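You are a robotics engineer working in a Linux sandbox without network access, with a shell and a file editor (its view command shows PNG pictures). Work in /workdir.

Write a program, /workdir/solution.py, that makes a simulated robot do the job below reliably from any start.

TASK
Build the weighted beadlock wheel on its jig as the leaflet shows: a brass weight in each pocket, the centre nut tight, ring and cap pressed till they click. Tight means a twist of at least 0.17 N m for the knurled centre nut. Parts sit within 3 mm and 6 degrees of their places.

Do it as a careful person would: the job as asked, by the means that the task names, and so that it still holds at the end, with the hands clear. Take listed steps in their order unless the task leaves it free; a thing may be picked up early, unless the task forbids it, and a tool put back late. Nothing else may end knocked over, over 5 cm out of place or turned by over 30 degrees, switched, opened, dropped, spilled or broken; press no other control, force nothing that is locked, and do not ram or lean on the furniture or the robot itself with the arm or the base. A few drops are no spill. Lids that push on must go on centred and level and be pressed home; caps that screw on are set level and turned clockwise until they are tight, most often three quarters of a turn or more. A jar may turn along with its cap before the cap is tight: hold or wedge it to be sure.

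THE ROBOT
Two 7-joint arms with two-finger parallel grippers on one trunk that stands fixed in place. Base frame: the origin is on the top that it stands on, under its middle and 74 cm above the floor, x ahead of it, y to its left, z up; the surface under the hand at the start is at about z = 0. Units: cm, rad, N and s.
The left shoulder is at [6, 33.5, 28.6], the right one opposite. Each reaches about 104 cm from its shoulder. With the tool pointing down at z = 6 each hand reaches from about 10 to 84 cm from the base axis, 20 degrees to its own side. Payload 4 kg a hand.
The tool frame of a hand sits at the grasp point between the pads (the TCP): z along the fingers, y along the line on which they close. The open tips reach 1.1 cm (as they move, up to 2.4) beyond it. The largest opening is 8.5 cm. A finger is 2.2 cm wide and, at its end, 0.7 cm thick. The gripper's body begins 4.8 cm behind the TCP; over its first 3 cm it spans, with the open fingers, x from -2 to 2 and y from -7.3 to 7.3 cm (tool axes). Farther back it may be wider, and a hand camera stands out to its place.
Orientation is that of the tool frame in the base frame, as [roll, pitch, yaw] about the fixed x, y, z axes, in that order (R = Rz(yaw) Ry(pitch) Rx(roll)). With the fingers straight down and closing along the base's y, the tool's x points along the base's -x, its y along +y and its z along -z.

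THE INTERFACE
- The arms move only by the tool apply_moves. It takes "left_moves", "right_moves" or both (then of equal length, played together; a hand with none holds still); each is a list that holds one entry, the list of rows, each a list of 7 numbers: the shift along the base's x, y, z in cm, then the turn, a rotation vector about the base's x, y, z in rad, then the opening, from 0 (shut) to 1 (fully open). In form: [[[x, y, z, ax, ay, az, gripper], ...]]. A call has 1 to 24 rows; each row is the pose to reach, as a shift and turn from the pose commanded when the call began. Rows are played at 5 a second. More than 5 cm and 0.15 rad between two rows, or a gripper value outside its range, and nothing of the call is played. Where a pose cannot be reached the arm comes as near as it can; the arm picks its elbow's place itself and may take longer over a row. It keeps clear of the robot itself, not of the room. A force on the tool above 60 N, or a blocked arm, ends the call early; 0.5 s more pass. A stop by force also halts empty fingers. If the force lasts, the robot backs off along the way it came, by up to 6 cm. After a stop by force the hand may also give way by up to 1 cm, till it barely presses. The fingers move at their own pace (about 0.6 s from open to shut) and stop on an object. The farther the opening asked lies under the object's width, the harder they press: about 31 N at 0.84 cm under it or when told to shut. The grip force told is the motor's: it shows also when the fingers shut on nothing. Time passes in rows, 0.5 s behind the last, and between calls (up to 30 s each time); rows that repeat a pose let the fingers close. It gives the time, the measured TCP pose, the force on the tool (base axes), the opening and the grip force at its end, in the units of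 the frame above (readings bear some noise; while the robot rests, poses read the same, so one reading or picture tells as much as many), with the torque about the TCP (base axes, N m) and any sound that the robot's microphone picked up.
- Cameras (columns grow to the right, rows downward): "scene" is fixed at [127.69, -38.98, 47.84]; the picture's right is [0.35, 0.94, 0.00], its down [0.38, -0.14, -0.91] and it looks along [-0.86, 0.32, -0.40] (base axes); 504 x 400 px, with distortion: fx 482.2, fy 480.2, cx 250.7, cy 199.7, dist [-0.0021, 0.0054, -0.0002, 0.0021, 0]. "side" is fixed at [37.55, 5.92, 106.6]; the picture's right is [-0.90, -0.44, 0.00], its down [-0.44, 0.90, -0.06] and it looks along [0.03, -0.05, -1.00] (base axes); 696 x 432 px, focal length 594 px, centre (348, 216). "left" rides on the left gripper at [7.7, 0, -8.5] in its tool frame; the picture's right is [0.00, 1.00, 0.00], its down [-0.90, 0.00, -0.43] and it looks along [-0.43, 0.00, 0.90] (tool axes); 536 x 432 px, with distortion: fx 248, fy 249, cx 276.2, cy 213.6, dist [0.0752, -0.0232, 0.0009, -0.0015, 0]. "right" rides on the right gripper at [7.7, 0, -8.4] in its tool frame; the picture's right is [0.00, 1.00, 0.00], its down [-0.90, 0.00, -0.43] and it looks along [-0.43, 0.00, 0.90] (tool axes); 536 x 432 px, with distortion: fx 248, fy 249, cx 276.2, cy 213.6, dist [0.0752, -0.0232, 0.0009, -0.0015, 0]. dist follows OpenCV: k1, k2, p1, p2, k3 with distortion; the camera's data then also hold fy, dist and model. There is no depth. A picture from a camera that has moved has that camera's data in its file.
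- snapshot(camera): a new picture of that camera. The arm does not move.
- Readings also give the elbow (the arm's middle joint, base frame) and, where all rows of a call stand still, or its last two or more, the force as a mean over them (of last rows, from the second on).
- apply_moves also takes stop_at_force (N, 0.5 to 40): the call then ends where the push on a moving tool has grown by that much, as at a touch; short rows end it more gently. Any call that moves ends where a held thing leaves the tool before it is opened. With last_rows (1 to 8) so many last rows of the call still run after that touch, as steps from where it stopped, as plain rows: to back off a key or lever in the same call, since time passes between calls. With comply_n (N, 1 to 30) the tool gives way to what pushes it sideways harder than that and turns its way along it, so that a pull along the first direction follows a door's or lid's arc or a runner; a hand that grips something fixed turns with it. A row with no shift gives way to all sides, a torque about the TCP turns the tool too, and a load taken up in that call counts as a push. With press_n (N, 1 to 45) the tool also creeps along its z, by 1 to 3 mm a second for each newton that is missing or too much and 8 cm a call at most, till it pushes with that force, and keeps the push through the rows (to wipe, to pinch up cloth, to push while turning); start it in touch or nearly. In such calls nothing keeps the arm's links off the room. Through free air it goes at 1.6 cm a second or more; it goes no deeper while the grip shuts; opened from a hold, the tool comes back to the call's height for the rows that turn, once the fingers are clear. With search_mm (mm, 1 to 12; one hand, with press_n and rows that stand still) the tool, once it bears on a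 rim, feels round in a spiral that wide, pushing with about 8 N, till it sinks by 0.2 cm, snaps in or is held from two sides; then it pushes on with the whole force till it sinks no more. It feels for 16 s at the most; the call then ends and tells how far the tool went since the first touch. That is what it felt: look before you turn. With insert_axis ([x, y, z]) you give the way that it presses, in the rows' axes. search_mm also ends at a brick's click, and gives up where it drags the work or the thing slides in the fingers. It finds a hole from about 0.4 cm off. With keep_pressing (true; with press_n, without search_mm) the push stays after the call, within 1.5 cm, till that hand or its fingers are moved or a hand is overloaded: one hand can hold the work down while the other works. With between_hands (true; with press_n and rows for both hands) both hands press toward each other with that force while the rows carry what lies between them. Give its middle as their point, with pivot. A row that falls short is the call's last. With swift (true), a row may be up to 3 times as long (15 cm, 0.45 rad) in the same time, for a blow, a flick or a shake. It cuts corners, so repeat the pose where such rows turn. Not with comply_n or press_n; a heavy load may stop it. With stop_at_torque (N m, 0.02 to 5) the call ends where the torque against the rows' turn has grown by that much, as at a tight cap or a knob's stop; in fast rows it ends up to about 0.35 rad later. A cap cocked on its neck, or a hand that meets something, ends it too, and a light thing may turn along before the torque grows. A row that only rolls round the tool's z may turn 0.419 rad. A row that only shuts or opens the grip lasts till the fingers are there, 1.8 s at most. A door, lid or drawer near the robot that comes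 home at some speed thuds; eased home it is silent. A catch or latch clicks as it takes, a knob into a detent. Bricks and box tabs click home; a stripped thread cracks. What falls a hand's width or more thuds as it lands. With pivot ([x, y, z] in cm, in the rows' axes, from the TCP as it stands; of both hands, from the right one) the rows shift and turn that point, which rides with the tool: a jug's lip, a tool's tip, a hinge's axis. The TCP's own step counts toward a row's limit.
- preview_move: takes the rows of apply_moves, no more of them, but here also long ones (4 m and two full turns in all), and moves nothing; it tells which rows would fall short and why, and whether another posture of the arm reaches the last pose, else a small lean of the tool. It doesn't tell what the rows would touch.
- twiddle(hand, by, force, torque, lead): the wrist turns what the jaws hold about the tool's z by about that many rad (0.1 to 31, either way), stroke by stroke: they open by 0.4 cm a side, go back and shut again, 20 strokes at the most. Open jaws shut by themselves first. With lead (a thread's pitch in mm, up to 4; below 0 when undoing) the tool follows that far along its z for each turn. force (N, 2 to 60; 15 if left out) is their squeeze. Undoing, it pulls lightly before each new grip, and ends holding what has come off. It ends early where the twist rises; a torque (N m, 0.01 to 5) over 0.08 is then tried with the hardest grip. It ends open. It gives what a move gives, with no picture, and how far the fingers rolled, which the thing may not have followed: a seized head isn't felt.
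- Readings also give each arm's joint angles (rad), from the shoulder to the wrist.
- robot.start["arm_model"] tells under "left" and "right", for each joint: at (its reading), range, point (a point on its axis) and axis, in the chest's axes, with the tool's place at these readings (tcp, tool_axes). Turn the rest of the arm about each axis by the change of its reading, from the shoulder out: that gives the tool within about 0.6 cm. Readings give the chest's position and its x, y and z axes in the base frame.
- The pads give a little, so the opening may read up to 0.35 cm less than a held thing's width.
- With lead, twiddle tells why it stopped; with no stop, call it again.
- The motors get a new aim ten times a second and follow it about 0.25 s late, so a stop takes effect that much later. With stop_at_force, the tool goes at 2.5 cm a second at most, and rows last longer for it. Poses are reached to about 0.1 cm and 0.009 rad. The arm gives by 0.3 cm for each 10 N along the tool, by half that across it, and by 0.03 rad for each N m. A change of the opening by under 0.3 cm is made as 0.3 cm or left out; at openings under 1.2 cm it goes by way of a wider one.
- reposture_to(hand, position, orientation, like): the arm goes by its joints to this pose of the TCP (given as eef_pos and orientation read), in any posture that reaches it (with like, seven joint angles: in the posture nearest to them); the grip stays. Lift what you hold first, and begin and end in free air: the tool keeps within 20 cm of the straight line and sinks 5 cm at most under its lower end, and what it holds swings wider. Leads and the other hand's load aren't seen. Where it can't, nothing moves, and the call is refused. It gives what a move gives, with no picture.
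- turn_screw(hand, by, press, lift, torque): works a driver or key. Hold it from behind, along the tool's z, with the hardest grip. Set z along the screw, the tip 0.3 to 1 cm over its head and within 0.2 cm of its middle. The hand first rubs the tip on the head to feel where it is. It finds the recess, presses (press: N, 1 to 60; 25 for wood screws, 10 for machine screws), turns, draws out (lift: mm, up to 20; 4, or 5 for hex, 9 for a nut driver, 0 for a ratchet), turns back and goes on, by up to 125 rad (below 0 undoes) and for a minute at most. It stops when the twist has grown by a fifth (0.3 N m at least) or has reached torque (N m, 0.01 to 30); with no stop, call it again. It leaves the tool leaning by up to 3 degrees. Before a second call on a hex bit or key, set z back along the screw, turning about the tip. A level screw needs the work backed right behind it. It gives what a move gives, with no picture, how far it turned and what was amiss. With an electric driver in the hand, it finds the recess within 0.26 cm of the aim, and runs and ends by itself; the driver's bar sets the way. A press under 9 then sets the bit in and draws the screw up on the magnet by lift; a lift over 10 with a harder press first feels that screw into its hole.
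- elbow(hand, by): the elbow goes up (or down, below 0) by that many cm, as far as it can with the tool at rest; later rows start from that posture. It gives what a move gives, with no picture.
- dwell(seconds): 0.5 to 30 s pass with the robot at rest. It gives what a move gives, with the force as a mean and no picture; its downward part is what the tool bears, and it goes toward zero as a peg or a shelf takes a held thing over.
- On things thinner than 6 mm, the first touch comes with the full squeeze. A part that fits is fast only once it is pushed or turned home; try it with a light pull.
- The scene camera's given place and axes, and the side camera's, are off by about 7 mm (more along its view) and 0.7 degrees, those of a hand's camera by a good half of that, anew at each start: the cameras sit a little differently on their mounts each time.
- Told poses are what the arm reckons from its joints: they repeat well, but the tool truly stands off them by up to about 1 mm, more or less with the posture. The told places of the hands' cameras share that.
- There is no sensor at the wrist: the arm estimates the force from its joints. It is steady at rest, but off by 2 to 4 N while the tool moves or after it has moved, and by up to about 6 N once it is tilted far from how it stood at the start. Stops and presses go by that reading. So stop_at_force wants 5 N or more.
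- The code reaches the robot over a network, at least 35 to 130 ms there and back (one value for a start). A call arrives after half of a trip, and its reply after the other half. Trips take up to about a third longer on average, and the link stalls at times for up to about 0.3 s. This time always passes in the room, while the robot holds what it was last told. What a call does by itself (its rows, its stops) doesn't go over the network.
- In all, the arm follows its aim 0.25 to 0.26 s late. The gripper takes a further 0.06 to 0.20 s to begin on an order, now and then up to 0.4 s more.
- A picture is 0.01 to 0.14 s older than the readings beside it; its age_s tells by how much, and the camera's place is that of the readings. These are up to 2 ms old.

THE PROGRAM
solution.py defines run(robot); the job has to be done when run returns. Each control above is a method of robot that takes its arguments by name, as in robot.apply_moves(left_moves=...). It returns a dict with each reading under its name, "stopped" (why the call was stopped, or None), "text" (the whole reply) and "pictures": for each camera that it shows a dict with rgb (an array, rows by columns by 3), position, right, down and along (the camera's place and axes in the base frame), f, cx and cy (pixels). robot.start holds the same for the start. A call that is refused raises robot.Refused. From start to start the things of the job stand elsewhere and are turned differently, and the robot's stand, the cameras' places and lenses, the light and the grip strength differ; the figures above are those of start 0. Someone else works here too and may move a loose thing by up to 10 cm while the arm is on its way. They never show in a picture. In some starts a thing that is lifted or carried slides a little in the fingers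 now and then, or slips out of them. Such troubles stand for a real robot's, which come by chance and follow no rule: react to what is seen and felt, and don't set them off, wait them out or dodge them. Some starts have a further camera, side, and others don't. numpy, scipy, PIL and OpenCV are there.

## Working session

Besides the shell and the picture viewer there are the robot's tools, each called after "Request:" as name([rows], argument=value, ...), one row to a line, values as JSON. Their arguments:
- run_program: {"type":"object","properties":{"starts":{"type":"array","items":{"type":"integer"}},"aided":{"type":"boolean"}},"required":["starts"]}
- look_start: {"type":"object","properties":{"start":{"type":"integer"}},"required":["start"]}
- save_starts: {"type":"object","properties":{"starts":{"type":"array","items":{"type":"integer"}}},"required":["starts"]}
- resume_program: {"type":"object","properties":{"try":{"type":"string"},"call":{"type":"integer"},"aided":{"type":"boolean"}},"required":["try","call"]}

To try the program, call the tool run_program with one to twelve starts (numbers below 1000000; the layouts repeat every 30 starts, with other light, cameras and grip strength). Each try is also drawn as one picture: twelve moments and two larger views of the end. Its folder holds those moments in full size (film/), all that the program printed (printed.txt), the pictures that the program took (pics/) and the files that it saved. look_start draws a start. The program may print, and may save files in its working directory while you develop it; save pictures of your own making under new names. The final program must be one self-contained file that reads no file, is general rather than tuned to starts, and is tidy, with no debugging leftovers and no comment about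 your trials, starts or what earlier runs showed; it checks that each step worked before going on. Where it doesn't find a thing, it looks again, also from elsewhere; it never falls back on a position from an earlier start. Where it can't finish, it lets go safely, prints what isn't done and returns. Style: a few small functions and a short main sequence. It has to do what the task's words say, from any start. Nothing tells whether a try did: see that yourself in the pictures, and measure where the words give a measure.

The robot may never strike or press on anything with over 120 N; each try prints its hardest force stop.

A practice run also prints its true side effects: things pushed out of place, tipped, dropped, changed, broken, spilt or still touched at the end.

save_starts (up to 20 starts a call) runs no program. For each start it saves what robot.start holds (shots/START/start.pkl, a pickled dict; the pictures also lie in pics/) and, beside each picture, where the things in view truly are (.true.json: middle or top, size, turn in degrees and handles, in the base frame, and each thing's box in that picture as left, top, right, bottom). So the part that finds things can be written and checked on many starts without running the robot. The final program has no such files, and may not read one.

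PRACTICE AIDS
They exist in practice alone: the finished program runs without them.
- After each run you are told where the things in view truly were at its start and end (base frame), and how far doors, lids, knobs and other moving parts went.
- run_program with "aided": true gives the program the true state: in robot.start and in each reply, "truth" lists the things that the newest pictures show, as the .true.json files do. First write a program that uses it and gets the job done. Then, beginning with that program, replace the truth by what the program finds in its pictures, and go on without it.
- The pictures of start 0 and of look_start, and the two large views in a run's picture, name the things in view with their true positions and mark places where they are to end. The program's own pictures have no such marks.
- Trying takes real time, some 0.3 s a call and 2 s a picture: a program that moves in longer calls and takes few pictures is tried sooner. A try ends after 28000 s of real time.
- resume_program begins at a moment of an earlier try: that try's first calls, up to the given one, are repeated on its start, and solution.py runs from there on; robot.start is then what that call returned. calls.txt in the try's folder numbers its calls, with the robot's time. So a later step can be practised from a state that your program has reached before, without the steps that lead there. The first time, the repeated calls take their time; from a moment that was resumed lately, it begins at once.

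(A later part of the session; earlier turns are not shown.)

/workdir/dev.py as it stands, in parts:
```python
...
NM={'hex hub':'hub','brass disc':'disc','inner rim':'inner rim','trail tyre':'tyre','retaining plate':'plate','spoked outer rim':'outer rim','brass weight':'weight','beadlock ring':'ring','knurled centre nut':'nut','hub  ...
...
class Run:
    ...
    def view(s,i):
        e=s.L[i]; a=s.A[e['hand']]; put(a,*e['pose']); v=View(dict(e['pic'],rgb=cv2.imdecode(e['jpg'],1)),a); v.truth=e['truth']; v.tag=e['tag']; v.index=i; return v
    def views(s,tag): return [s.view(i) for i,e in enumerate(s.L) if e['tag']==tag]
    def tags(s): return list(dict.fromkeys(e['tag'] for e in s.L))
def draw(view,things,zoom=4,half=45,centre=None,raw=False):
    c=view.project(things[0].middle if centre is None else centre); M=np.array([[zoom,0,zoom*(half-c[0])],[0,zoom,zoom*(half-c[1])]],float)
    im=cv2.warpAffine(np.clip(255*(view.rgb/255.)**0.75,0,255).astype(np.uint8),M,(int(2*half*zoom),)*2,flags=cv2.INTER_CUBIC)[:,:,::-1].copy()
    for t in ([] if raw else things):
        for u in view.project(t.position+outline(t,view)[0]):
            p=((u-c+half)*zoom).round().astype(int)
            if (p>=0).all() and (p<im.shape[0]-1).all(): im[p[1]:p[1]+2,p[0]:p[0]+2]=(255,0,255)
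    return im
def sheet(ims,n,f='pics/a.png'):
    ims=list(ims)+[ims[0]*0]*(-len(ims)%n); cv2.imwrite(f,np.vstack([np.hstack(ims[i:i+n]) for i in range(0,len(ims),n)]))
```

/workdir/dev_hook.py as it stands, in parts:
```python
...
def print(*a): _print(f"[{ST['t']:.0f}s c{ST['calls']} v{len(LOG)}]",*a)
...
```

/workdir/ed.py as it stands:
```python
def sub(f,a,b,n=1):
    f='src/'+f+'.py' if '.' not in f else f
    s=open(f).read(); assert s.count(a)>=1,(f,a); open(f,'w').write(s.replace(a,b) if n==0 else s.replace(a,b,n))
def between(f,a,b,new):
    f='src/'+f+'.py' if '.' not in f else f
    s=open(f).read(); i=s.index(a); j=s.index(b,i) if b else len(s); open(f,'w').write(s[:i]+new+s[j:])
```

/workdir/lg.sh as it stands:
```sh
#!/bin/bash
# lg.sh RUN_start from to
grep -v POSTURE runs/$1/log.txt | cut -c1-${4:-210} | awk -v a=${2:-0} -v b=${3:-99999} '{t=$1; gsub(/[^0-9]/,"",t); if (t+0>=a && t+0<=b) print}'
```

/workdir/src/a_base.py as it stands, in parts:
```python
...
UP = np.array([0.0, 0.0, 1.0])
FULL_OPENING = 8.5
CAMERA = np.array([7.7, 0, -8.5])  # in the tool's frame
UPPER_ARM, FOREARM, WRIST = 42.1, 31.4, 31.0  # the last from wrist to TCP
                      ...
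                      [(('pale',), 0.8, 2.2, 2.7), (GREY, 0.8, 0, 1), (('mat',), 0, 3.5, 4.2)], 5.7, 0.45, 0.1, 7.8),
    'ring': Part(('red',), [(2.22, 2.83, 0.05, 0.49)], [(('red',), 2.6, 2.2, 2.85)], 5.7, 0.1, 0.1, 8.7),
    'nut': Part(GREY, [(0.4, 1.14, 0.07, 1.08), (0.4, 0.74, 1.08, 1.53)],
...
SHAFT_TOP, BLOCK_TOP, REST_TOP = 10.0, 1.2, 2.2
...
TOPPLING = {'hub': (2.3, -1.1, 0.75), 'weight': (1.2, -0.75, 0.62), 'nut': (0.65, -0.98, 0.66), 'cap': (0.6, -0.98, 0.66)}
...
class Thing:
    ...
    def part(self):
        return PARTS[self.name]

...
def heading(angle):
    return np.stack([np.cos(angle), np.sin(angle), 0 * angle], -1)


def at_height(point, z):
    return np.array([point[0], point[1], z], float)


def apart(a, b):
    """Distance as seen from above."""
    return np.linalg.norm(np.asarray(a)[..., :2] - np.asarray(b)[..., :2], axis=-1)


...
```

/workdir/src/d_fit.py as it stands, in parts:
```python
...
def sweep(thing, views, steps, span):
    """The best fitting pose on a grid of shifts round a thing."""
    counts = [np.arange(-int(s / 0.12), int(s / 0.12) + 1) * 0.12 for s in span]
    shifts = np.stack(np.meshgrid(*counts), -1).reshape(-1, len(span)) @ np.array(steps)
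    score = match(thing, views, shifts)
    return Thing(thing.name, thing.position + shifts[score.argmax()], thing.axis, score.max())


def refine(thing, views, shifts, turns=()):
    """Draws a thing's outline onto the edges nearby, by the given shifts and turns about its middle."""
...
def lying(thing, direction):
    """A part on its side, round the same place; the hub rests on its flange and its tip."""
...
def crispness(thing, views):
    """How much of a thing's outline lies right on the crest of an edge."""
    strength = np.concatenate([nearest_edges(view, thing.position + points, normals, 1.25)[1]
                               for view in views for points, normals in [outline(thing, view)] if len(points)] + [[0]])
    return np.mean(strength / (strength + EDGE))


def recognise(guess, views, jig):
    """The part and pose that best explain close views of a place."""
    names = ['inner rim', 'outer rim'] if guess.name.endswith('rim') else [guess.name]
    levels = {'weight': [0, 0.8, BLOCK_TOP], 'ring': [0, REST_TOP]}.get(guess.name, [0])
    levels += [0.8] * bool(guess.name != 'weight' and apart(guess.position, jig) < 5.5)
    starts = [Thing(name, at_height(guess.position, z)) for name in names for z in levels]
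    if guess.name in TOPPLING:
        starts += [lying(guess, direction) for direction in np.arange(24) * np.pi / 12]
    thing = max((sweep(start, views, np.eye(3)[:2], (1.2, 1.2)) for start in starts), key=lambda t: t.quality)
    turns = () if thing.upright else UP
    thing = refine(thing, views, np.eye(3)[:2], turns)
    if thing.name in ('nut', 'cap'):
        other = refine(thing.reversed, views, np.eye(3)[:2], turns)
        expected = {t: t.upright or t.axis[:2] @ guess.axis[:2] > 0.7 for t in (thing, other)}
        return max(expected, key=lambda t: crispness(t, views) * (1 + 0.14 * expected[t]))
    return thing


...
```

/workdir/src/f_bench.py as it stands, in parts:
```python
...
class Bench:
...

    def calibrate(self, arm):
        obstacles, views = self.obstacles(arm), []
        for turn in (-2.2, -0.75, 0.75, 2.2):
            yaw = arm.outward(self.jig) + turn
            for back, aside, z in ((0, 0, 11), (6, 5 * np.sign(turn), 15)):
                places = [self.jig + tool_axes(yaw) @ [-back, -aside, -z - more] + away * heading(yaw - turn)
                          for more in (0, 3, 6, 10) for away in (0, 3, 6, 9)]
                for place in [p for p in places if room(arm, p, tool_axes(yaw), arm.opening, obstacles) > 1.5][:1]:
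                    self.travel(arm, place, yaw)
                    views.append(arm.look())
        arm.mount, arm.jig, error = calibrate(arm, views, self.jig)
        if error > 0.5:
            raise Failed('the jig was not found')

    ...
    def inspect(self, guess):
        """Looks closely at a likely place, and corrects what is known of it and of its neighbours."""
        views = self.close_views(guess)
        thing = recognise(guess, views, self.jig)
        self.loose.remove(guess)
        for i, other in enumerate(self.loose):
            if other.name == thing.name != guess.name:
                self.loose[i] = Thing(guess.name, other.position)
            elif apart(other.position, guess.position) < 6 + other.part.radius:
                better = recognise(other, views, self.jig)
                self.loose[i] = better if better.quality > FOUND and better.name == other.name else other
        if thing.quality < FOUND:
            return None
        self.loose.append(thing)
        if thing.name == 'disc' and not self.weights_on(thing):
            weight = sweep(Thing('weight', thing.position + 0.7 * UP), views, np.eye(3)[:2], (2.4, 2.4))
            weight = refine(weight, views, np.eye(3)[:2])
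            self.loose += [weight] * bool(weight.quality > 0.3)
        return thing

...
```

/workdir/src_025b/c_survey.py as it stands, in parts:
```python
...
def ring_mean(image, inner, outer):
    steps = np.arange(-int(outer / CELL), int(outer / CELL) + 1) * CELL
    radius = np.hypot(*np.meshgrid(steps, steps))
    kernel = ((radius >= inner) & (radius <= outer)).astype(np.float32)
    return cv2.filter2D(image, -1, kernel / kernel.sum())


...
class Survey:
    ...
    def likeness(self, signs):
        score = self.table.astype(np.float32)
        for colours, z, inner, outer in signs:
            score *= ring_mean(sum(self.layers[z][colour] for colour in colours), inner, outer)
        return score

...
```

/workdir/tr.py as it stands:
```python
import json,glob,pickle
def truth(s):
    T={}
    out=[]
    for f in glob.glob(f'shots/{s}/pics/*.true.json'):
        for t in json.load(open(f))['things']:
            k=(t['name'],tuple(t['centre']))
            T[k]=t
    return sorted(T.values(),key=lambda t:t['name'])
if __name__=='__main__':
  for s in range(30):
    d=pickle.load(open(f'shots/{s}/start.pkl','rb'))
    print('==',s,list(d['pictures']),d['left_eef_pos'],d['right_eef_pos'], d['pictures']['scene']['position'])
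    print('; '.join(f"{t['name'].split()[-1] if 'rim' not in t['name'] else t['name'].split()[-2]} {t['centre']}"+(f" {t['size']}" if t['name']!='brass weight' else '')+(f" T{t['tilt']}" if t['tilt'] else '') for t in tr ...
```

```bash
cd /workdir && ./lg.sh 029_start126 480 640 170 | awk 'NR<14 || NR>36'; echo; ./lg.sh 029_start126 850 900 170; echo; ./lg.sh 029_start126 1005 1075 170; echo; ./lg.sh 029_start152 480 500 170;  ./lg.sh 029_start126 255 275 170
```

```text
[481s c285 v88]   picked left rel0.0 tilt0 off0 gap1.1 o1.08 load weight[0.   0.   3.81] ax[ 0.    0.01 -1.  ] q0.00
[484s c287 v89]   sight -0.18 q0.29 err[-0.    0.03 -0.05] T1 o1.08
[490s c292 v89]   lower [ 0.02 -0.04 -0.11]
[494s c296 v90]   pockets phase -28.0 filled [1 1 0 0 0 0] true [32.0]
[494s c296 v90] == weight
[501s c300 v92]   inspect weight[15.75  0.25] -> weight[15.56  0.22  0.  ] q0.52 err[-0.14 -0.08  0.  ]
[510s c309 v94]   sight -0.15 q0.35 err[0.02 0.02 0.  ] o1.08
[511s c310 v94]   picked left rel0.4 tilt0 off0 gap1.1 o1.08 load weight[-0.01  0.    3.87] ax[-0. -0. -1.] q0.00
[514s c312 v95]   sight -0.06 q0.43 err[-0.1  -0.02 -0.05] o1.08
[520s c317 v95]   lower [-0.04  0.06 -0.17]
[523s c321 v96]   pockets phase -28.0 filled [1 1 1 0 0 0] true [32.0]
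[523s c321 v96] == weight
[531s c325 v98]   inspect weight[ 16. -16.] -> weight[ 15.96 -15.9    0.  ] q0.50 err[-0.14 -0.1   0.  ]
[595s c379 v101]     ~  l  [24.38, -9.46, 9.64] F [0.2, 0.9, 0.4] ['row 4: F'] 
[597s c381 v101]     ~  l  [23.81, -9.13, 9.62] F [1.2, 0.5, 0.8] ['row 5: F'] 
[600s c383 v101]     ~  l  [24.1, -9.72, 9.66] F [0.1, 1.0, 0.0] ['row 5: F'] 
[602s c385 v101]     ~  l  [24.27, -9.18, 9.64] F [0.8, 0.8, 0.8] ['row 5: F'] 
[604s c387 v101]     ~  l  [23.65, -9.5, 9.61] F [1.1, 0.5, 0.3] ['row 5: F'] 
[606s c389 v101]     ~  l  [24.33, -9.6, 9.62] F [0.2, -0.1, -0.2] ['row 5: F'] 
[609s c391 v101]     ~  l  [23.97, -9.03, 9.62] F [0.0, -0.9, 0.6] ['row 5: F'] 
[611s c393 v101]     ~  l  [23.88, -9.75, 9.63] F [0.4, -1.4, 0.3] ['row 5: F'] 
[614s c395 v101]     ~  l  [24.35, -9.21, 9.62] F [1.2, -0.8, 0.8] ['row 4: F'] 
[616s c397 v101]     ~  l  [23.71, -9.3, 9.62] F [0.7, -0.3, 0.8] ['row 5: F'] 
[618s c399 v101]     ~  l  [24.25, -9.63, 9.66] F [0.9, 0.0, -0.1] ['row 4: F'] 
[620s c401 v101]     ~  l  [24.13, -9.07, 9.63] F [0.8, -0.8, 0.7] ['row 4: F'] 
[622s c403 v101]     ~  l  [23.76, -9.63, 9.64] F [0.7, 0.1, 1.1] ['row 5: F'] 
[622s c403 v101] Trying again, as the weight did not go down to its seat.
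[631s c407 v101]     ~  l  [17.97, -4.02, 4.67] F [0.9, -1.1, 0.0] ['row 5: the held thing left the tool'] 
[631s c407 v101] Trying again, as the weight slipped out of the fingers.

[865s c552 v135]   sight 0.03 q0.30 err[-0.08 -0.16 -0.  ] o1.08
[867s c553 v135]   picked right rel-0.4 tilt0 off0 gap1.1 o1.08 load weight[-0.03  0.    3.83] ax[ 0. -0. -1.] q0.00
[873s c556 v136]   sight 0.24 q0.43 err[0.05 0.19 0.08] o1.08
[873s c556 v136] Trying again, as the weight has slid in the fingers.
[884s c561 v136]     ~  r  [16.04, -7.91, 4.06] F [-0.7, 0.7, 0.4] ['row 10: F'] 
[886s c563 v136]   put down weight[16. -8.  0.] q0.00
[886s c563 v136] == weight
[893s c567 v138]   inspect weight[16. -8.] -> weight[16.17 -7.85  0.  ] q0.49 err[ 0.07 -0.05  0.  ]
[900s c574 v140]   sight 0.00 q0.27 err[-0.09 -0.12 -0.  ] T1 o1.08

[1015s c665 v149]   inspect tyre[37.  24.5] -> tyre[36.92 24.51  0.  ] q0.54 err[-0.08 -0.19 -0.03]
[1023s c673 v151]   sight -0.15 q0.31 err[ 0.04 -0.04 -0.04] o3.21
[1025s c674 v151]   picked left rel0.0 tilt0 off0 gap1.1 o3.21 load tyre[0.01 3.77 5.09] ax[ 0.  0. -1.] q0.00
[1028s c676 v152]   sight 0.15 q0.23 err[-0.06 -0.07  0.67] T1 o3.15
[1028s c676 v152] Trying again, as the tyre has slid in the fingers.
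[1034s c679 v152]     ~  l  [19.77, -21.3, 5.79] F [0.8, -1.0, 1.3] ['row 7: F'] 
[1036s c681 v152]   put down tyre[ 16. -22.   0.] q0.00
[1036s c681 v152] == tyre
[1050s c687 v154]   inspect tyre[ 16. -22.] -> tyre[ 16.07 -21.93   0.  ] q0.43 err[-0.13 -0.03 -0.03]
[1058s c696 v156]   sight -0.03 q0.45 err[-0.14 -0.12 -0.03] o3.21
[1059s c697 v156]   picked left rel0.0 tilt0 off0 gap1.1 o3.21 load tyre[-0.09  3.77  5.16] ax[ 0.  0. -1.] q0.00
[1061s c699 v157]   sight -0.09 q0.43 err[-0.07 -0.17 -0.01] o3.21
[1072s c705 v157]   lower [-0.01 -0.06  0.01]
[1074s c707 v157] == outer rim

[482s c255 v61]   inspect weight[27.75 40.5 ] -> weight[27.95 40.54  0.  ] q0.49 err[-0.05 -0.06  0.  ]
[490s c263 v63]   sight 0.00 q0.38 err[-0.16 -0.08  0.  ] T1 o1.07
[491s c264 v63]   picked left rel0.0 tilt0.2 off0 gap1.1 o1.07 load weight[0.51 0.   3.79] ax[-0.2   0.01 -0.98] q0.00
[495s c266 v63]     ~  l  [32.24, 25.96, 4.97] F [-0.4, 0.5, 0.2] ['row 1: the held thing left the tool'] 
[495s c266 v63] Trying again, as the weight slipped out of the fingers.
[259s c147 v49]   inspect disc[ 22.25 -47.25] -> disc[ 22.12 -47.3    0.  ] q0.59 err[ 0.02 -0.1  -0.06]
[268s c156 v51]   sight -0.12 q0.74 err[ 0.02 -0.11 -0.05] o4.95
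[270s c157 v51]   picked right rel0.0 tilt0.2 off0 gap1.1 o4.95 load disc[0.3  0.   2.36] ax[-0.2  -0.01 -0.98] q0.00
[271s c158 v51]     ~  r  [33.51, -42.65, 7.03] F [-2.6, -0.1, -1.1] ['row 7: the held thing left the tool'] 
[271s c158 v51] Trying again, as the disc slipped out of the fingers.
```

```bash
cd /workdir && ./lg.sh 029_start126 530 575 170; cat > t.py <<'EOF'
exec(open('dev.py').read())
R=Run('runs/029_start126'); ims=[]
for i in (99,100,135,136,151,152):
    v=R.view(i); e=R.L[i]; ld=e['load']; p,ax,_=v.hand; t=Thing(ld[0],p+ax@ld[1],ax@ld[2])
    print(i,v.tag,t.middle,[(x['centre'],x['tilt']) for x in v.truth if NM[x['name']]==ld[0] and np.linalg.norm(x['centre']-t.middle)<3])
    ims.append(draw(v,[t],zoom=3,half=55,centre=p+ax[:,2]*2.5))
R=Run('runs/029_start152')
for i in (35,36):
    v=R.view(i); e=R.L[i]; ld=e['load']; p,ax,_=v.hand; t=Thing(ld[0],p+ax@ld[1],ax@ld[2]); ims.append(draw(v,[t],zoom=3,half=55,centre=p+ax[:,2]*2.5))
sheet(ims,4)
EOF
python3 t.py
```

```text
[531s c325 v98]   inspect weight[ 16. -16.] -> weight[ 15.96 -15.9    0.  ] q0.50 err[-0.14 -0.1   0.  ]
[538s c333 v100]   sight -0.09 q0.44 err[-0.07 -0.05  0.  ] T1 o1.08
[540s c334 v100]   picked left rel0.0 tilt0 off0 gap1.1 o1.08 load weight[0.01 0.   3.85] ax[ 0.  0. -1.] q0.00
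[545s c336 v101]   sight -0.15 q0.43 err[-0.11  0.05  0.02] T1 o1.08
[549s c339 v101]     ~  l  [24.11, -9.35, 9.63] F [1.0, 0.5, 1.3] ['row 6: F'] 
[552s c341 v101]     ~  l  [24.07, -9.47, 9.62] F [1.1, 0.4, 1.1] ['row 5: F'] 
[554s c343 v101]     ~  l  [24.13, -9.36, 9.62] F [1.5, 0.9, 0.9] ['row 5: F'] 
[556s c345 v101]     ~  l  [23.9, -9.34, 9.61] F [1.4, 0.5, -0.2] ['row 5: F'] 
[559s c347 v101]     ~  l  [24.09, -9.53, 9.62] F [1.1, 0.3, 1.4] ['row 5: F'] 
[561s c349 v101]     ~  l  [24.11, -9.28, 9.63] F [1.7, 0.5, 0.8] ['row 5: F'] 
[563s c351 v101]     ~  l  [24.0, -9.58, 9.62] F [2.0, 0.7, 0.7] ['row 5: F'] 
[566s c353 v101]     ~  l  [24.14, -9.26, 9.62] F [1.9, -0.1, -0.1] ['row 5: F'] 
[568s c355 v101]     ~  l  [23.88, -9.38, 9.61] F [1.5, 0.5, 1.0] ['row 5: F'] 
[570s c357 v101]     ~  l  [24.33, -9.4, 9.65] F [1.4, 0.8, 0.7] ['row 5: F'] 
[572s c359 v101]     ~  l  [23.86, -9.27, 9.62] F [1.0, -0.7, 0.9] ['row 5: F'] 
[574s c361 v101]     ~  l  [24.01, -9.56, 9.62] F [0.9, -0.1, -0.1] ['row 4: F'] 
99 inhand weight [ 15.93 -15.85   1.1 ] [([16.0, -15.8, 1.1], 1)]
100 inhand weight [23.99 -9.35 10.42] [([24.1, -9.4, 10.4], 1)]
135 inhand weight [ 25.65 -11.61  10.58] [([25.6, -11.8, 10.5], 0)]Traceback (most recent call last):
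  File "/workdir/t.py", line 4, in <module>
    v=R.view(i); e=R.L[i]; ld=e['load']; p,ax,_=v.hand; t=Thing(ld[0],p+ax@ld[1],ax@ld[2])
                                                                ~~^^^
TypeError: 'NoneType' object is not subscriptable
```

View /workdir/pics/a.png

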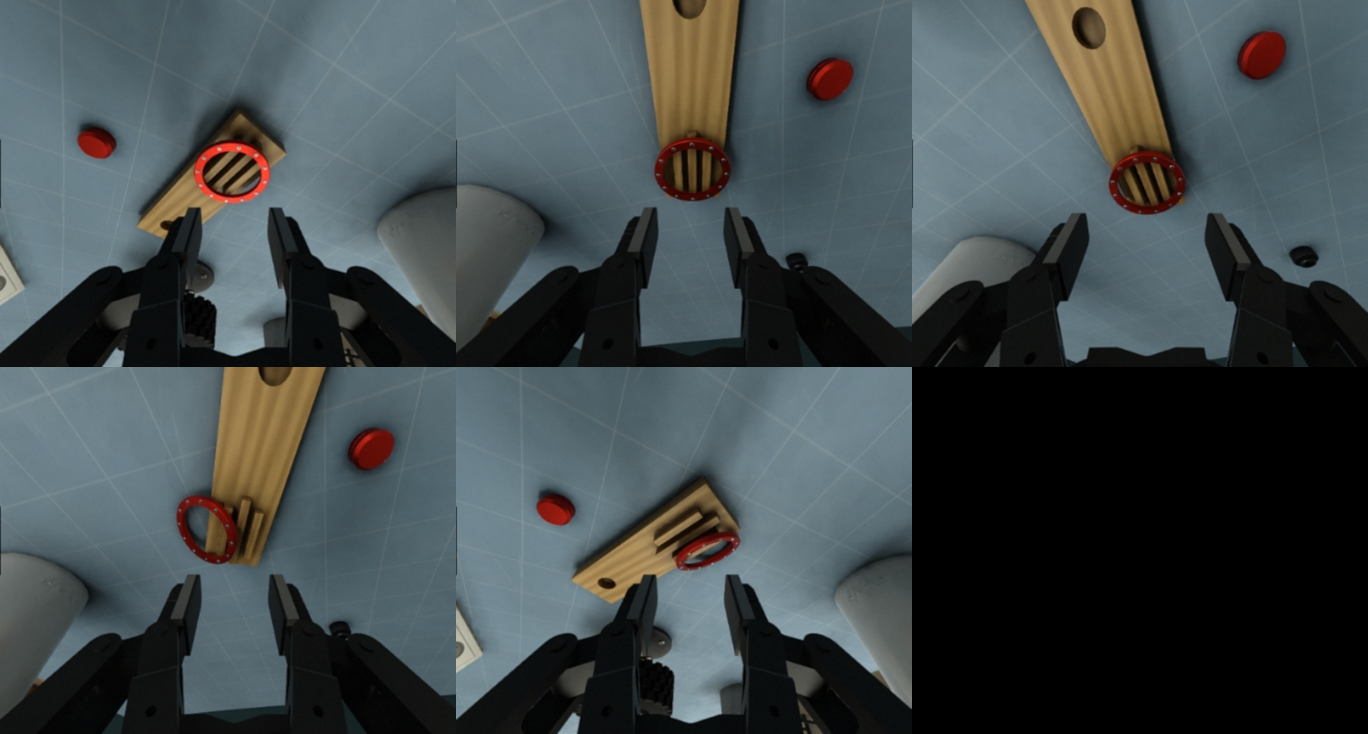

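```bash
cd /workdir && sed -i 's/(99,100,135,136,151,152)/(99,100,134,135,150,151)/' t.py && python3 t.py; cat > t_off.py <<'EOF'
exec(open('dev.py').read())
import re
for d in sorted(glob.glob('runs/029_start*')):
    R=Run(d); print(d,{h:a.jig[:2] for h,a in R.A.items()}); n=0; name=None
    for l in open(d+'/log.txt'):
        if '==' in l: name=l.split('== ')[1].strip(); n=0
        if ': F' in l: n+=1
        if 'picked' in l: n=0
        if ' lower ' in l and name=='weight':
            v=int(re.search(r' v(\d+)\]',l).group(1))-1; off=np.array(l.split('lower [')[1].split(']')[0].split(),float); e=R.L[v]; p,ax,_=e['pose']; ld=e['load']
            t=Thing('weight',p+ax@ld[1],ax@ld[2]); rad=(t.position-R.A[e['hand']].jig)*[1,1,0]; rad/=np.linalg.norm(rad)
            print('  ',e['hand'][0],f'taps {n:2d} base',off[:2],'tool',(off*[1,1,0]@ax)[:2],'rad/tan',np.array([off@rad,np.cross(rad,off)[2]]),'loadx',ld[1][0].round(2),f'yaw {np.arctan2(ax[0,1],-ax[1,1]):.1f}')
    del R
EOF
python3 t_off.py
```

```text
99 inhand weight [ 15.93 -15.85   1.1 ] [([16.0, -15.8, 1.1], 1)]
100 inhand weight [23.99 -9.35 10.42] [([24.1, -9.4, 10.4], 1)]
134 inhand weight [10.62  5.84  1.1 ] [([10.7, 6.0, 1.1], 0)]
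135 inhand weight [ 25.65 -11.61  10.58] [([25.6, -11.8, 10.5], 0)]
150 inhand tyre [36.94 24.56  1.86] [([36.9, 24.6, 1.9], 0)]
151 inhand tyre [ 25.44 -10.17  13.77] [([25.5, -10.1, 13.1], 1)]
runs/029_start123 {'left': array([20.59,  0.  ]), 'right': array([20.48, -0.03])}
   r taps  4 base [ 0.01 -0.02] tool [0.01 0.02] rad/tan [ 0.01 -0.02] loadx 0.01 yaw 0.2
   r taps  1 base [-0.06 -0.04] tool [-0.06 -0.04] rad/tan [-0.06  0.04] loadx 0.0 yaw 1.2
   r taps  3 base [-0.05  0.07] tool [0.09 0.  ] rad/tan [ 0.09 -0.  ] loadx -0.01 yaw 2.2
   r taps  3 base [-0.1   0.04] tool [0.1  0.05] rad/tan [ 0.1  -0.05] loadx -0.04 yaw -3.0
   l taps  5 base [0.   0.18] tool [-0.16  0.07] rad/tan [-0.16 -0.08] loadx -0.01 yaw -2.0
   r taps  0 base [-0.04  0.06] tool [-0.07 -0.  ] rad/tan [-0.07  0.  ] loadx 0.08 yaw -0.9
runs/029_start124 {'left': array([30.46,  0.01]), 'right': array([30.42, -0.14])}
   r taps  0 base [-0.06  0.04] tool [-0.07 -0.02] rad/tan [-0.07  0.02] loadx -0.02 yaw -0.3
   r taps  0 base [0.04 0.04] tool [ 0.06 -0.  ] rad/tan [ 0.06 -0.  ] loadx -0.04 yaw 0.8
   r taps  0 base [0.01 0.01] tool [0.01 0.01] rad/tan [ 0.01 -0.01] loadx -0.02 yaw 1.8
   r taps  1 base [0.04 0.01] tool [-0.04  0.02] rad/tan [-0.04 -0.02] loadx 0.07 yaw 2.9
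   l taps  2 base [0.14 0.02] tool [-0.11 -0.08] rad/tan [-0.12  0.08] loadx -0.05 yaw -2.4
   r taps 10 base [-0.12  0.23] tool [-0.25  0.05] rad/tan [-0.25 -0.06] loadx 0.05 yaw -1.3
runs/029_start126 {'left': array([ 25.4 , -10.11]), 'right': array([ 25.57, -10.06])}
   l taps  0 base [-0.03  0.  ] tool [-0.03  0.01] rad/tan [-0.03 -0.01] loadx 0.06 yaw -0.4
   l taps  0 base [ 0.02 -0.04] tool [-0.01  0.04] rad/tan [-0.01 -0.04] loadx 0.0 yaw 0.6
   l taps  0 base [-0.04  0.06] tool [-0.06  0.04] rad/tan [0.06 0.04] loadx -0.01 yaw -1.5
   r taps  0 base [-0.01  0.06] tool [0.04 0.05] rad/tan [ 0.04 -0.05] loadx 0.0 yaw 2.7
   r taps 16 base [-0.23 -0.05] tool [-0.22 -0.08] rad/tan [ 0.22 -0.08] loadx 0.03 yaw 0.6
   r taps 26 base [-0.05  0.37] tool [-0.37  0.03] rad/tan [-0.37 -0.03] loadx -0.02 yaw -1.5
runs/029_start152 {'left': array([25.45,  5.08]), 'right': array([25.46,  4.96])}
   r taps  0 base [-0.05  0.05] tool [-0.06 -0.04] rad/tan [-0.05  0.04] loadx 0.02 yaw -0.1
   r taps  0 base [-0.02  0.05] tool [ 0.03 -0.05] rad/tan [0.03 0.05] loadx -0.05 yaw 0.9
   r taps  0 base [0.01 0.02] tool [0.01 0.02] rad/tan [ 0.01 -0.02] loadx -0.01 yaw 2.0
   r taps  0 base [-0.01 -0.01] tool [ 0.01 -0.01] rad/tan [0.01 0.01] loadx -0.01 yaw 3.0
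   r taps  0 base [ 0.05 -0.  ] tool [0.03 0.04] rad/tan [-0.03  0.04] loadx -0.05 yaw 0.9
   l taps  0 base [0.05 0.04] tool [-0.02 -0.06] rad/tan [-0.02  0.06] loadx -0.02 yaw -1.2
runs/029_start157 {'left': array([20.38, -5.09]), 'right': array([20.51, -5.14])}
   r taps  9 base [-0.22  0.19] tool [-0.22 -0.19] rad/tan [-0.23  0.17] loadx -0.04 yaw -0.0
   r taps  0 base [-0.05  0.11] tool [ 0.07 -0.1 ] rad/tan [0.06 0.1 ] loadx -0.01 yaw 1.0
   r taps  0 base [ 0.01 -0.  ] tool [-0.    0.01] rad/tan [-0.   -0.01] loadx 0.0 yaw 2.0
   r taps  0 base [-0.01 -0.03] tool [ 0.01 -0.03] rad/tan [0.01 0.03] loadx 0.02 yaw 3.1
   r taps  3 base [-0.13  0.  ] tool [-0.07 -0.11] rad/tan [ 0.07 -0.11] loadx -0.02 yaw 1.0
   l taps  0 base [ 0.01 -0.03] tool [0.03 0.01] rad/tan [ 0.03 -0.01] loadx 0.02 yaw -1.1
runs/029_start161 {'left': array([30.52,  0.06]), 'right': array([30.46,  0.01])}
   r taps  0 base [ 0.05 -0.02] tool [0.05 0.01] rad/tan [ 0.05 -0.01] loadx -0.04 yaw -0.3
   r taps  0 base [-0.06 -0.02] tool [-0.06 -0.03] rad/tan [-0.06  0.03] loadx -0.01 yaw 0.8
   r taps  2 base [-0.    0.01] tool [0.01 0.  ] rad/tan [ 0.01 -0.  ] loadx 0.03 yaw 1.9
   l taps  6 base [-0.02 -0.13] tool [-0.01 -0.13] rad/tan [-0.01  0.13] loadx 0.03 yaw 2.9
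   l taps  1 base [ 0.03 -0.01] tool [-0.01 -0.03] rad/tan [-0.01  0.03] loadx 0.01 yaw -2.3
   l taps  0 base [-0.03  0.01] tool [-0.02  0.03] rad/tan [-0.02 -0.03] loadx 0.04 yaw -1.3
runs/029_start167 {'left': array([44.99, -4.53]), 'right': array([45.  , -4.47])}
   r taps  0 base [0.02 0.05] tool [-0.   -0.05] rad/tan [-0.01  0.05] loadx 0.09 yaw -0.5
   l taps  4 base [ 0.11 -0.11] tool [0.03 0.15] rad/tan [ 0.03 -0.15] loadx 0.03 yaw 0.6
   l taps  0 base [-0.07 -0.06] tool [-0.06 -0.07] rad/tan [-0.07  0.06] loadx 0.05 yaw 1.5
   l taps  5 base [-0.02  0.09] tool [-0.06 -0.07] rad/tan [ 0.06 -0.07] loadx 0.05 yaw -0.6
   l taps  0 base [0.01 0.01] tool [-0.01  0.  ] rad/tan [-0.01 -0.  ] loadx 0.03 yaw -2.7
   l taps  1 base [ 0.01 -0.01] tool [ 0.01 -0.01] rad/tan [0.01 0.01] loadx -0.04 yaw -1.6
runs/029_start175 {'left': array([25.51, -4.91]), 'right': array([25.46, -5.03])}
   l taps  8 base [-0.13 -0.11] tool [-0.08  0.15] rad/tan [-0.08 -0.15] loadx 0.01 yaw -0.4
   r taps  1 base [-0.02 -0.01] tool [-0.02 -0.  ] rad/tan [-0.02  0.  ] loadx 0.0 yaw 0.6
   r taps  4 base [ 0.03 -0.05] tool [-0.05  0.02] rad/tan [-0.05 -0.02] loadx -0.02 yaw 1.7
   r taps  7 base [0.12 0.14] tool [-0.05  0.18] rad/tan [-0.05 -0.18] loadx 0.04 yaw 2.7
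   r taps  0 base [-0.05 -0.03] tool [-0.06 -0.  ] rad/tan [ 0.06 -0.  ] loadx 0.01 yaw 0.6
   l taps  2 base [ 0.11 -0.08] tool [ 0.08 -0.11] rad/tan [0.08 0.11] loadx -0.01 yaw -1.5
```

View /workdir/pics/a.png

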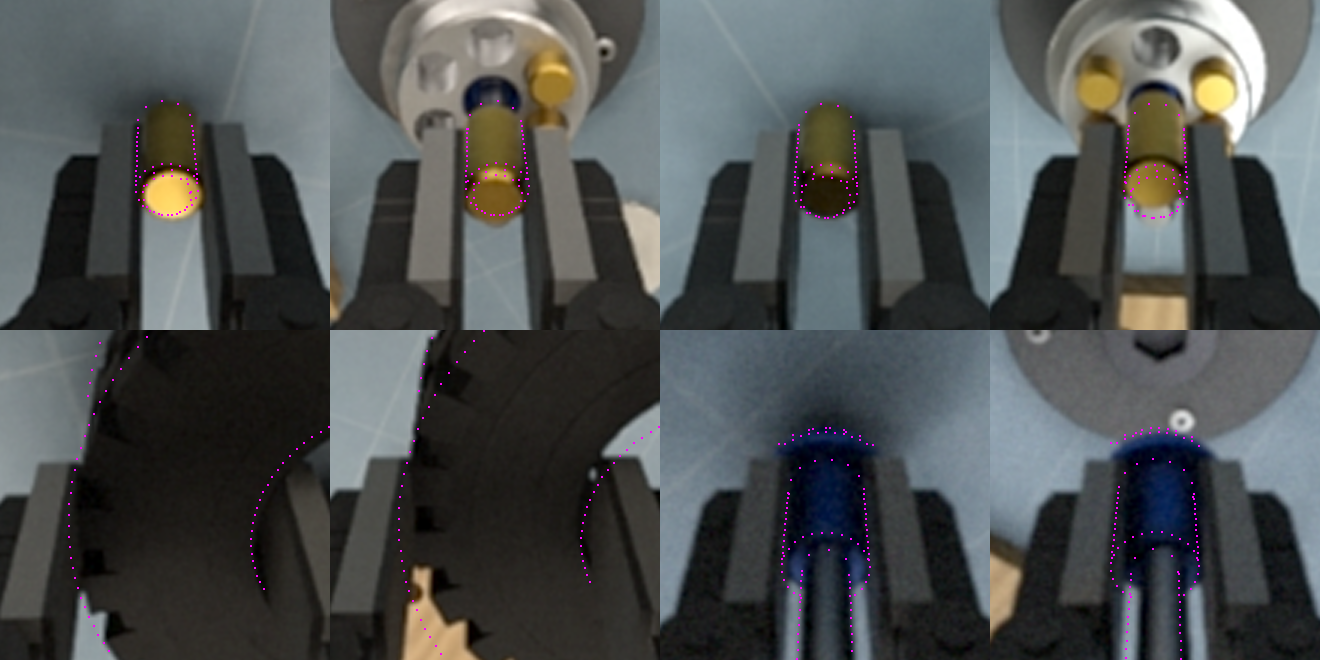

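```bash
cd /workdir && cat > t_off.py <<'EOF'
exec(open('dev.py').read())
import re
rows=[]; ims=[]
for d in sorted(glob.glob('runs/029_start*')):
    R=Run(d); n=0; name=None; S=[]
    for l in open(d+'/log.txt'):
        if '==' in l: name=l.split('== ')[1].strip(); n=0
        if ': F' in l: n+=1
        if 'picked' in l: n=0
        if 'sight' in l: S.append(float(l.split('sight')[1].split()[0]))
        if ' lower ' in l and name=='weight':
            v=int(re.search(r' v(\d+)\]',l).group(1))-1; off=np.array(l.split('lower [')[1].split(']')[0].split(),float); e=R.L[v]; p,ax,_=e['pose']; ld=e['load']
            t=Thing('weight',p+ax@ld[1],ax@ld[2]); V=R.view(v); V0=R.view(v-1); t0=Thing('weight',V0.hand[0]+V0.hand[1]@ld[1],V0.hand[1]@ld[2])
            r=refine(t,[V],ax[:,0]); r0=refine(t0,[V0],V0.hand[1][:,0])
            rows.append([n,*(off*[1,1,0]@ax)[:2],S[-2],S[-1],(r0.position-t0.position)@V0.hand[1][:,0],(r.position-t.position)@ax[:,0]])
            if abs(rows[-1][1])>.15: print(d[-3:],v,np.array(rows[-1])); ims+=[draw(V0,[t0],zoom=4,half=35),draw(V,[t],zoom=4,half=35)]
    del R
rows=np.array(rows); print(np.corrcoef(rows[:,[1,3,4,5,6]].T)[0]); print(rows.mean(0),rows.std(0)); sheet(ims,4)
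EOF
python3 t_off.py
```

```text
123 80 [ 5.   -0.16  0.07 -0.03  0.03 -0.04  0.01]
124 88 [10.   -0.25  0.05 -0.03 -0.06 -0.03 -0.01]
126 129 [16.   -0.22 -0.08  0.06  0.06 -0.01  0.06]
126 140 [26.   -0.37  0.03  0.    0.09 -0.01  0.08]
157 64 [ 9.   -0.22 -0.19  0.    0.03 -0.01  0.06]
[ 1.   -0.14 -0.08 -0.11 -0.35]
[ 2.58 -0.03 -0.01 -0.02  0.03 -0.03 -0.01] [4.75 0.09 0.07 0.05 0.26 0.03 0.06]
```

View /workdir/pics/a.png

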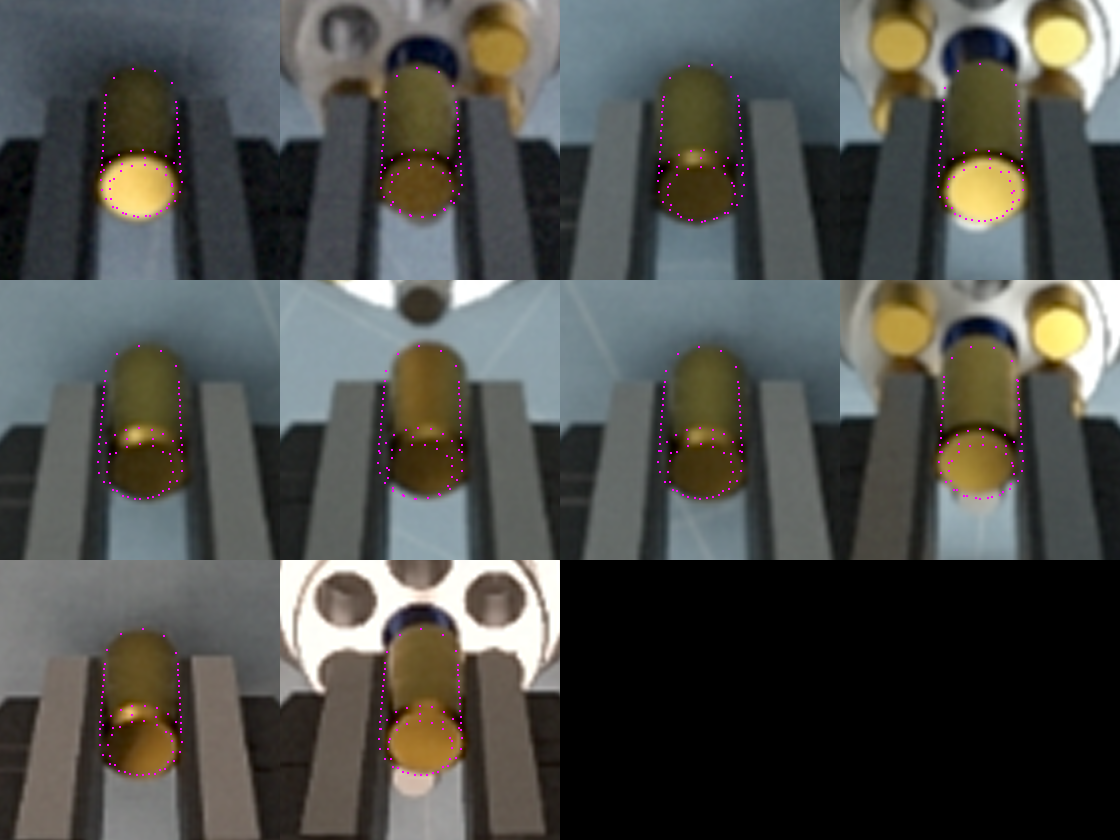

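```bash
cd /workdir && cat > t.py <<'EOF'
from ed import *
between('d_fit','def recognise(','def calibrate(','''def usual_poses(guess, jig):
    """How a part may stand or lie at a place; one that fell over the shaft may hang anywhere above its seat."""
    name, away = guess.name, apart(guess.position, jig)
    if away < 1:
        return [Thing(name, at_height(jig, guess.part.seat + z)) for z in np.arange(0, 2.6, 0.2)]
    names = ['inner rim', 'outer rim'] if name.endswith('rim') else [name]
    levels = {'weight': [0, 0.8, BLOCK_TOP], 'ring': [0, REST_TOP]}.get(name, [0, 0.8] if away < 5.5 else [0])
    return [Thing(name, at_height(guess.position, z)) for name in names for z in levels] + [
        lying(guess, direction) for direction in DIRECTIONS if name in TOPPLING]


def odd_poses(guess):
    """How a flat part may lie on top of something, or lean against it."""
    return [Thing(guess.name, at_height(guess.position, z)) for z in np.arange(0.6, 2.5, 0.3)] + [
        Thing(guess.name, at_height(guess.position, guess.part.radius * np.sin(tilt)),
              np.cos(tilt) * UP + np.sin(tilt) * heading(direction))
        for tilt, direction in product((0.17, 0.32, 0.47, 0.62), DIRECTIONS)]


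def best_of(poses, views, count=1):
    return sorted((sweep(pose, views, FLAT, (1.2, 1.2)) for pose in poses), key=lambda thing: -thing.quality)[:count]


def recognise(guess, views, jig):
    """The part and pose that best explain close views of a place."""
    thing, = best_of(best_of(usual_poses(guess, jig), views), views)
    turns = () if thing.upright else UP
    thing = refine(thing, views, FLAT, turns)
    if thing.name in ('nut', 'cap'):
        other = refine(thing.reversed, views, FLAT, turns)
        expected = {t: t.upright or t.axis[:2] @ guess.axis[:2] > 0.7 for t in (thing, other)}
        return max(expected, key=lambda t: crispness(t, views) * (1 + 0.14 * expected[t]))
    return thing


def recognise_odd(guess, views):
    """As recognise, for a flat part that fell or was pushed onto something."""
    things = [refine(pose, views, np.eye(3), FLAT) for pose in best_of(odd_poses(guess), views, 4)]
    thing = max(things, key=lambda thing: thing.quality)
    return refine(Thing(thing.name, thing.position), views, np.eye(3)) if thing.upright else thing


''')
sub('a_base',"FULL_OPENING = 8.5\n","FLAT = np.eye(3)[:2]\nDIRECTIONS = np.arange(24) * np.pi / 12\nFULL_OPENING = 8.5\n")
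for f in 'f_bench','g_handle': sub(f,'np.eye(3)[:2]','FLAT',0)
sub('a_base',"[(('red',), 2.6, 2.2, 2.85)]","[(('red',), (0, 2.6), 2.2, 2.85)]")
sub('c_survey',"""        for colours, z, inner, outer in signs:
            score *= ring_mean(sum(self.layers[z][colour] for colour in colours), inner, outer)
""","""        for colours, heights, inner, outer in signs:
            score *= np.max([ring_mean(sum(self.layers[z][colour] for colour in colours), inner, outer)
                             for z in np.atleast_1d(heights)], 0)
""")
EOF
python3 t.py; grep -h "inspect" runs/029*/log.txt | sed 's/.*-> //' | awk '{n=$1; sub(/\[.*/,"",n); for(i=1;i<=NF;i++) if($i~/^q0/){q=substr($i,2); if(!(n in lo)||q<lo[n])lo[n]=q; if(q>hi[n])hi[n]=q}} END{for(n in lo)print n,lo[n],hi[n]}'
cat > t.py <<'EOF'
exec(open('dev.py').read())
R=Run('runs/029_start126'); ims=[]
for tag in R.tags():
    w=tag.split()
    if not tag.startswith('close') or (w[1]=='weight' or w[1]=='hub'): continue
    name=' '.join(w[1:-4]); g=Thing(name,np.array(w[-3:],float)); V=R.views(tag); t0=time.time()
    a=recognise(g,V,R.A['left'].jig); t1=time.time(); b=recognise_odd(g,V)
    print(tag,'|',a.position,f'{a.quality:.2f} |',b.middle,b.axis,f'{b.quality:.2f} {t1-t0:.1f} {time.time()-t1:.1f}s')
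    if name=='ring' and len(ims)<8: ims+=[draw(v,[b],zoom=2,half=70) for v in V]
sheet(ims,4)
EOF
timeout 500 python3 -u t.py
```

```text
inner 0.41 0.56
cap 0.52 0.60
nut 0.29 0.56
weight 0.29 0.59
tyre 0.43 0.55
plate 0.53 0.71
ring 0.53 0.63
hub 0.27 0.38
outer 0.44 0.57
disc 0.48 0.68
close disc 47 22.25 -47.25 0.00 | [ 22.12 -47.3    0.  ] 0.59 | [ 22.15 -47.29   0.43] [0. 0. 1.] 0.66 0.1 2.1s
close disc 67 30.00 -44.75 0.00 | [ 30.04 -44.73   0.  ] 0.61 | [ 30.04 -44.72   0.31] [0. 0. 1.] 0.60 0.1 2.0s
close inner rim 72 14.25 -9.00 0.00 | [14.08 -8.95  0.  ] 0.54 | [14.11 -8.94  0.75] [0. 0. 1.] 0.54 0.2 3.3s
close plate 142 36.39 -10.59 0.00 | [ 36.28 -10.58   0.  ] 0.66 | [ 36.28 -10.58   0.6 ] [0. 0. 1.] 0.67 0.1 2.4s
close tyre 147 37.00 24.50 0.00 | [36.92 24.51  0.  ] 0.54 | [36.93 24.51  1.91] [0. 0. 1.] 0.56 0.1 3.1s
close tyre 152 16.00 -22.00 0.00 | [ 16.07 -21.93   0.  ] 0.43 | [ 16.06 -22.11   2.  ] [0. 0. 1.] 0.39 0.1 3.1s
close outer rim 157 4.00 -14.00 0.00 | [  4.06 -13.86   0.  ] 0.49 | [  4.05 -13.87   0.65] [0. 0. 1.] 0.48 0.2 5.6s
close ring 162 27.50 -31.25 2.20 | [ 27.66 -31.09   2.2 ] 0.54 | [ 27.71 -31.18   2.55] [0. 0. 1.] 0.57 0.1 2.5s
close ring 165 27.66 -31.09 2.20 | [ 25.6  -29.74   2.2 ] 0.10 | [ 26.33 -30.01   1.8 ] [-0.55  0.15  0.82] 0.20 0.1 2.4s
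close ring 185 25.50 -30.00 2.20 | [ 25.63 -31.09   0.  ] 0.14 | [ 25.69 -30.22   1.76] [-0.5   0.22  0.83] 0.54 0.1 2.8s
close ring 187 29.75 -31.00 2.20 | [ 27.27 -29.95   2.2 ] 0.08 | [ 28.43 -30.49   1.81] [-0.27  0.52  0.81] 0.05 0.1 2.6s
close ring 189 27.50 -34.25 2.20 | [ 26.06 -31.82   0.  ] 0.06 | [ 26.61 -33.14   1.82] [-0.3  -0.53  0.79] 0.05 0.1 2.6s
close ring 207 25.50 -30.00 2.20 | [ 25.61 -31.07   0.  ] 0.13 | [ 25.69 -30.21   1.83] [-0.51  0.22  0.83] 0.50 0.1 2.6s
close ring 209 29.75 -31.25 2.20 | [ 27.3  -29.93   2.2 ] 0.08 | [ 28.43 -30.43   1.84] [-0.27  0.52  0.81] 0.06 0.1 2.6s
close ring 211 27.25 -34.25 2.20 | [ 25.82 -31.81   0.  ] 0.06 | [ 27.01 -33.18   1.84] [-0.19 -0.56  0.81] 0.05 0.1 2.6s
close ring 231 25.50 -30.00 2.20 | [ 25.61 -31.08   0.  ] 0.14 | [ 25.69 -30.21   1.82] [-0.5   0.23  0.83] 0.53 0.1 2.4s
close ring 233 29.75 -31.25 2.20 | [ 27.32 -29.96   2.2 ] 0.08 | [ 28.45 -30.42   1.87] [-0.27  0.52  0.81] 0.06 0.1 2.5s
close ring 235 29.00 -27.25 2.20 | [ 29.12 -29.43   0.  ] 0.02 | [ 29.91 -28.27   1.78] [ 0.42 -0.42  0.8 ] 0.04 0.1 2.5s
```

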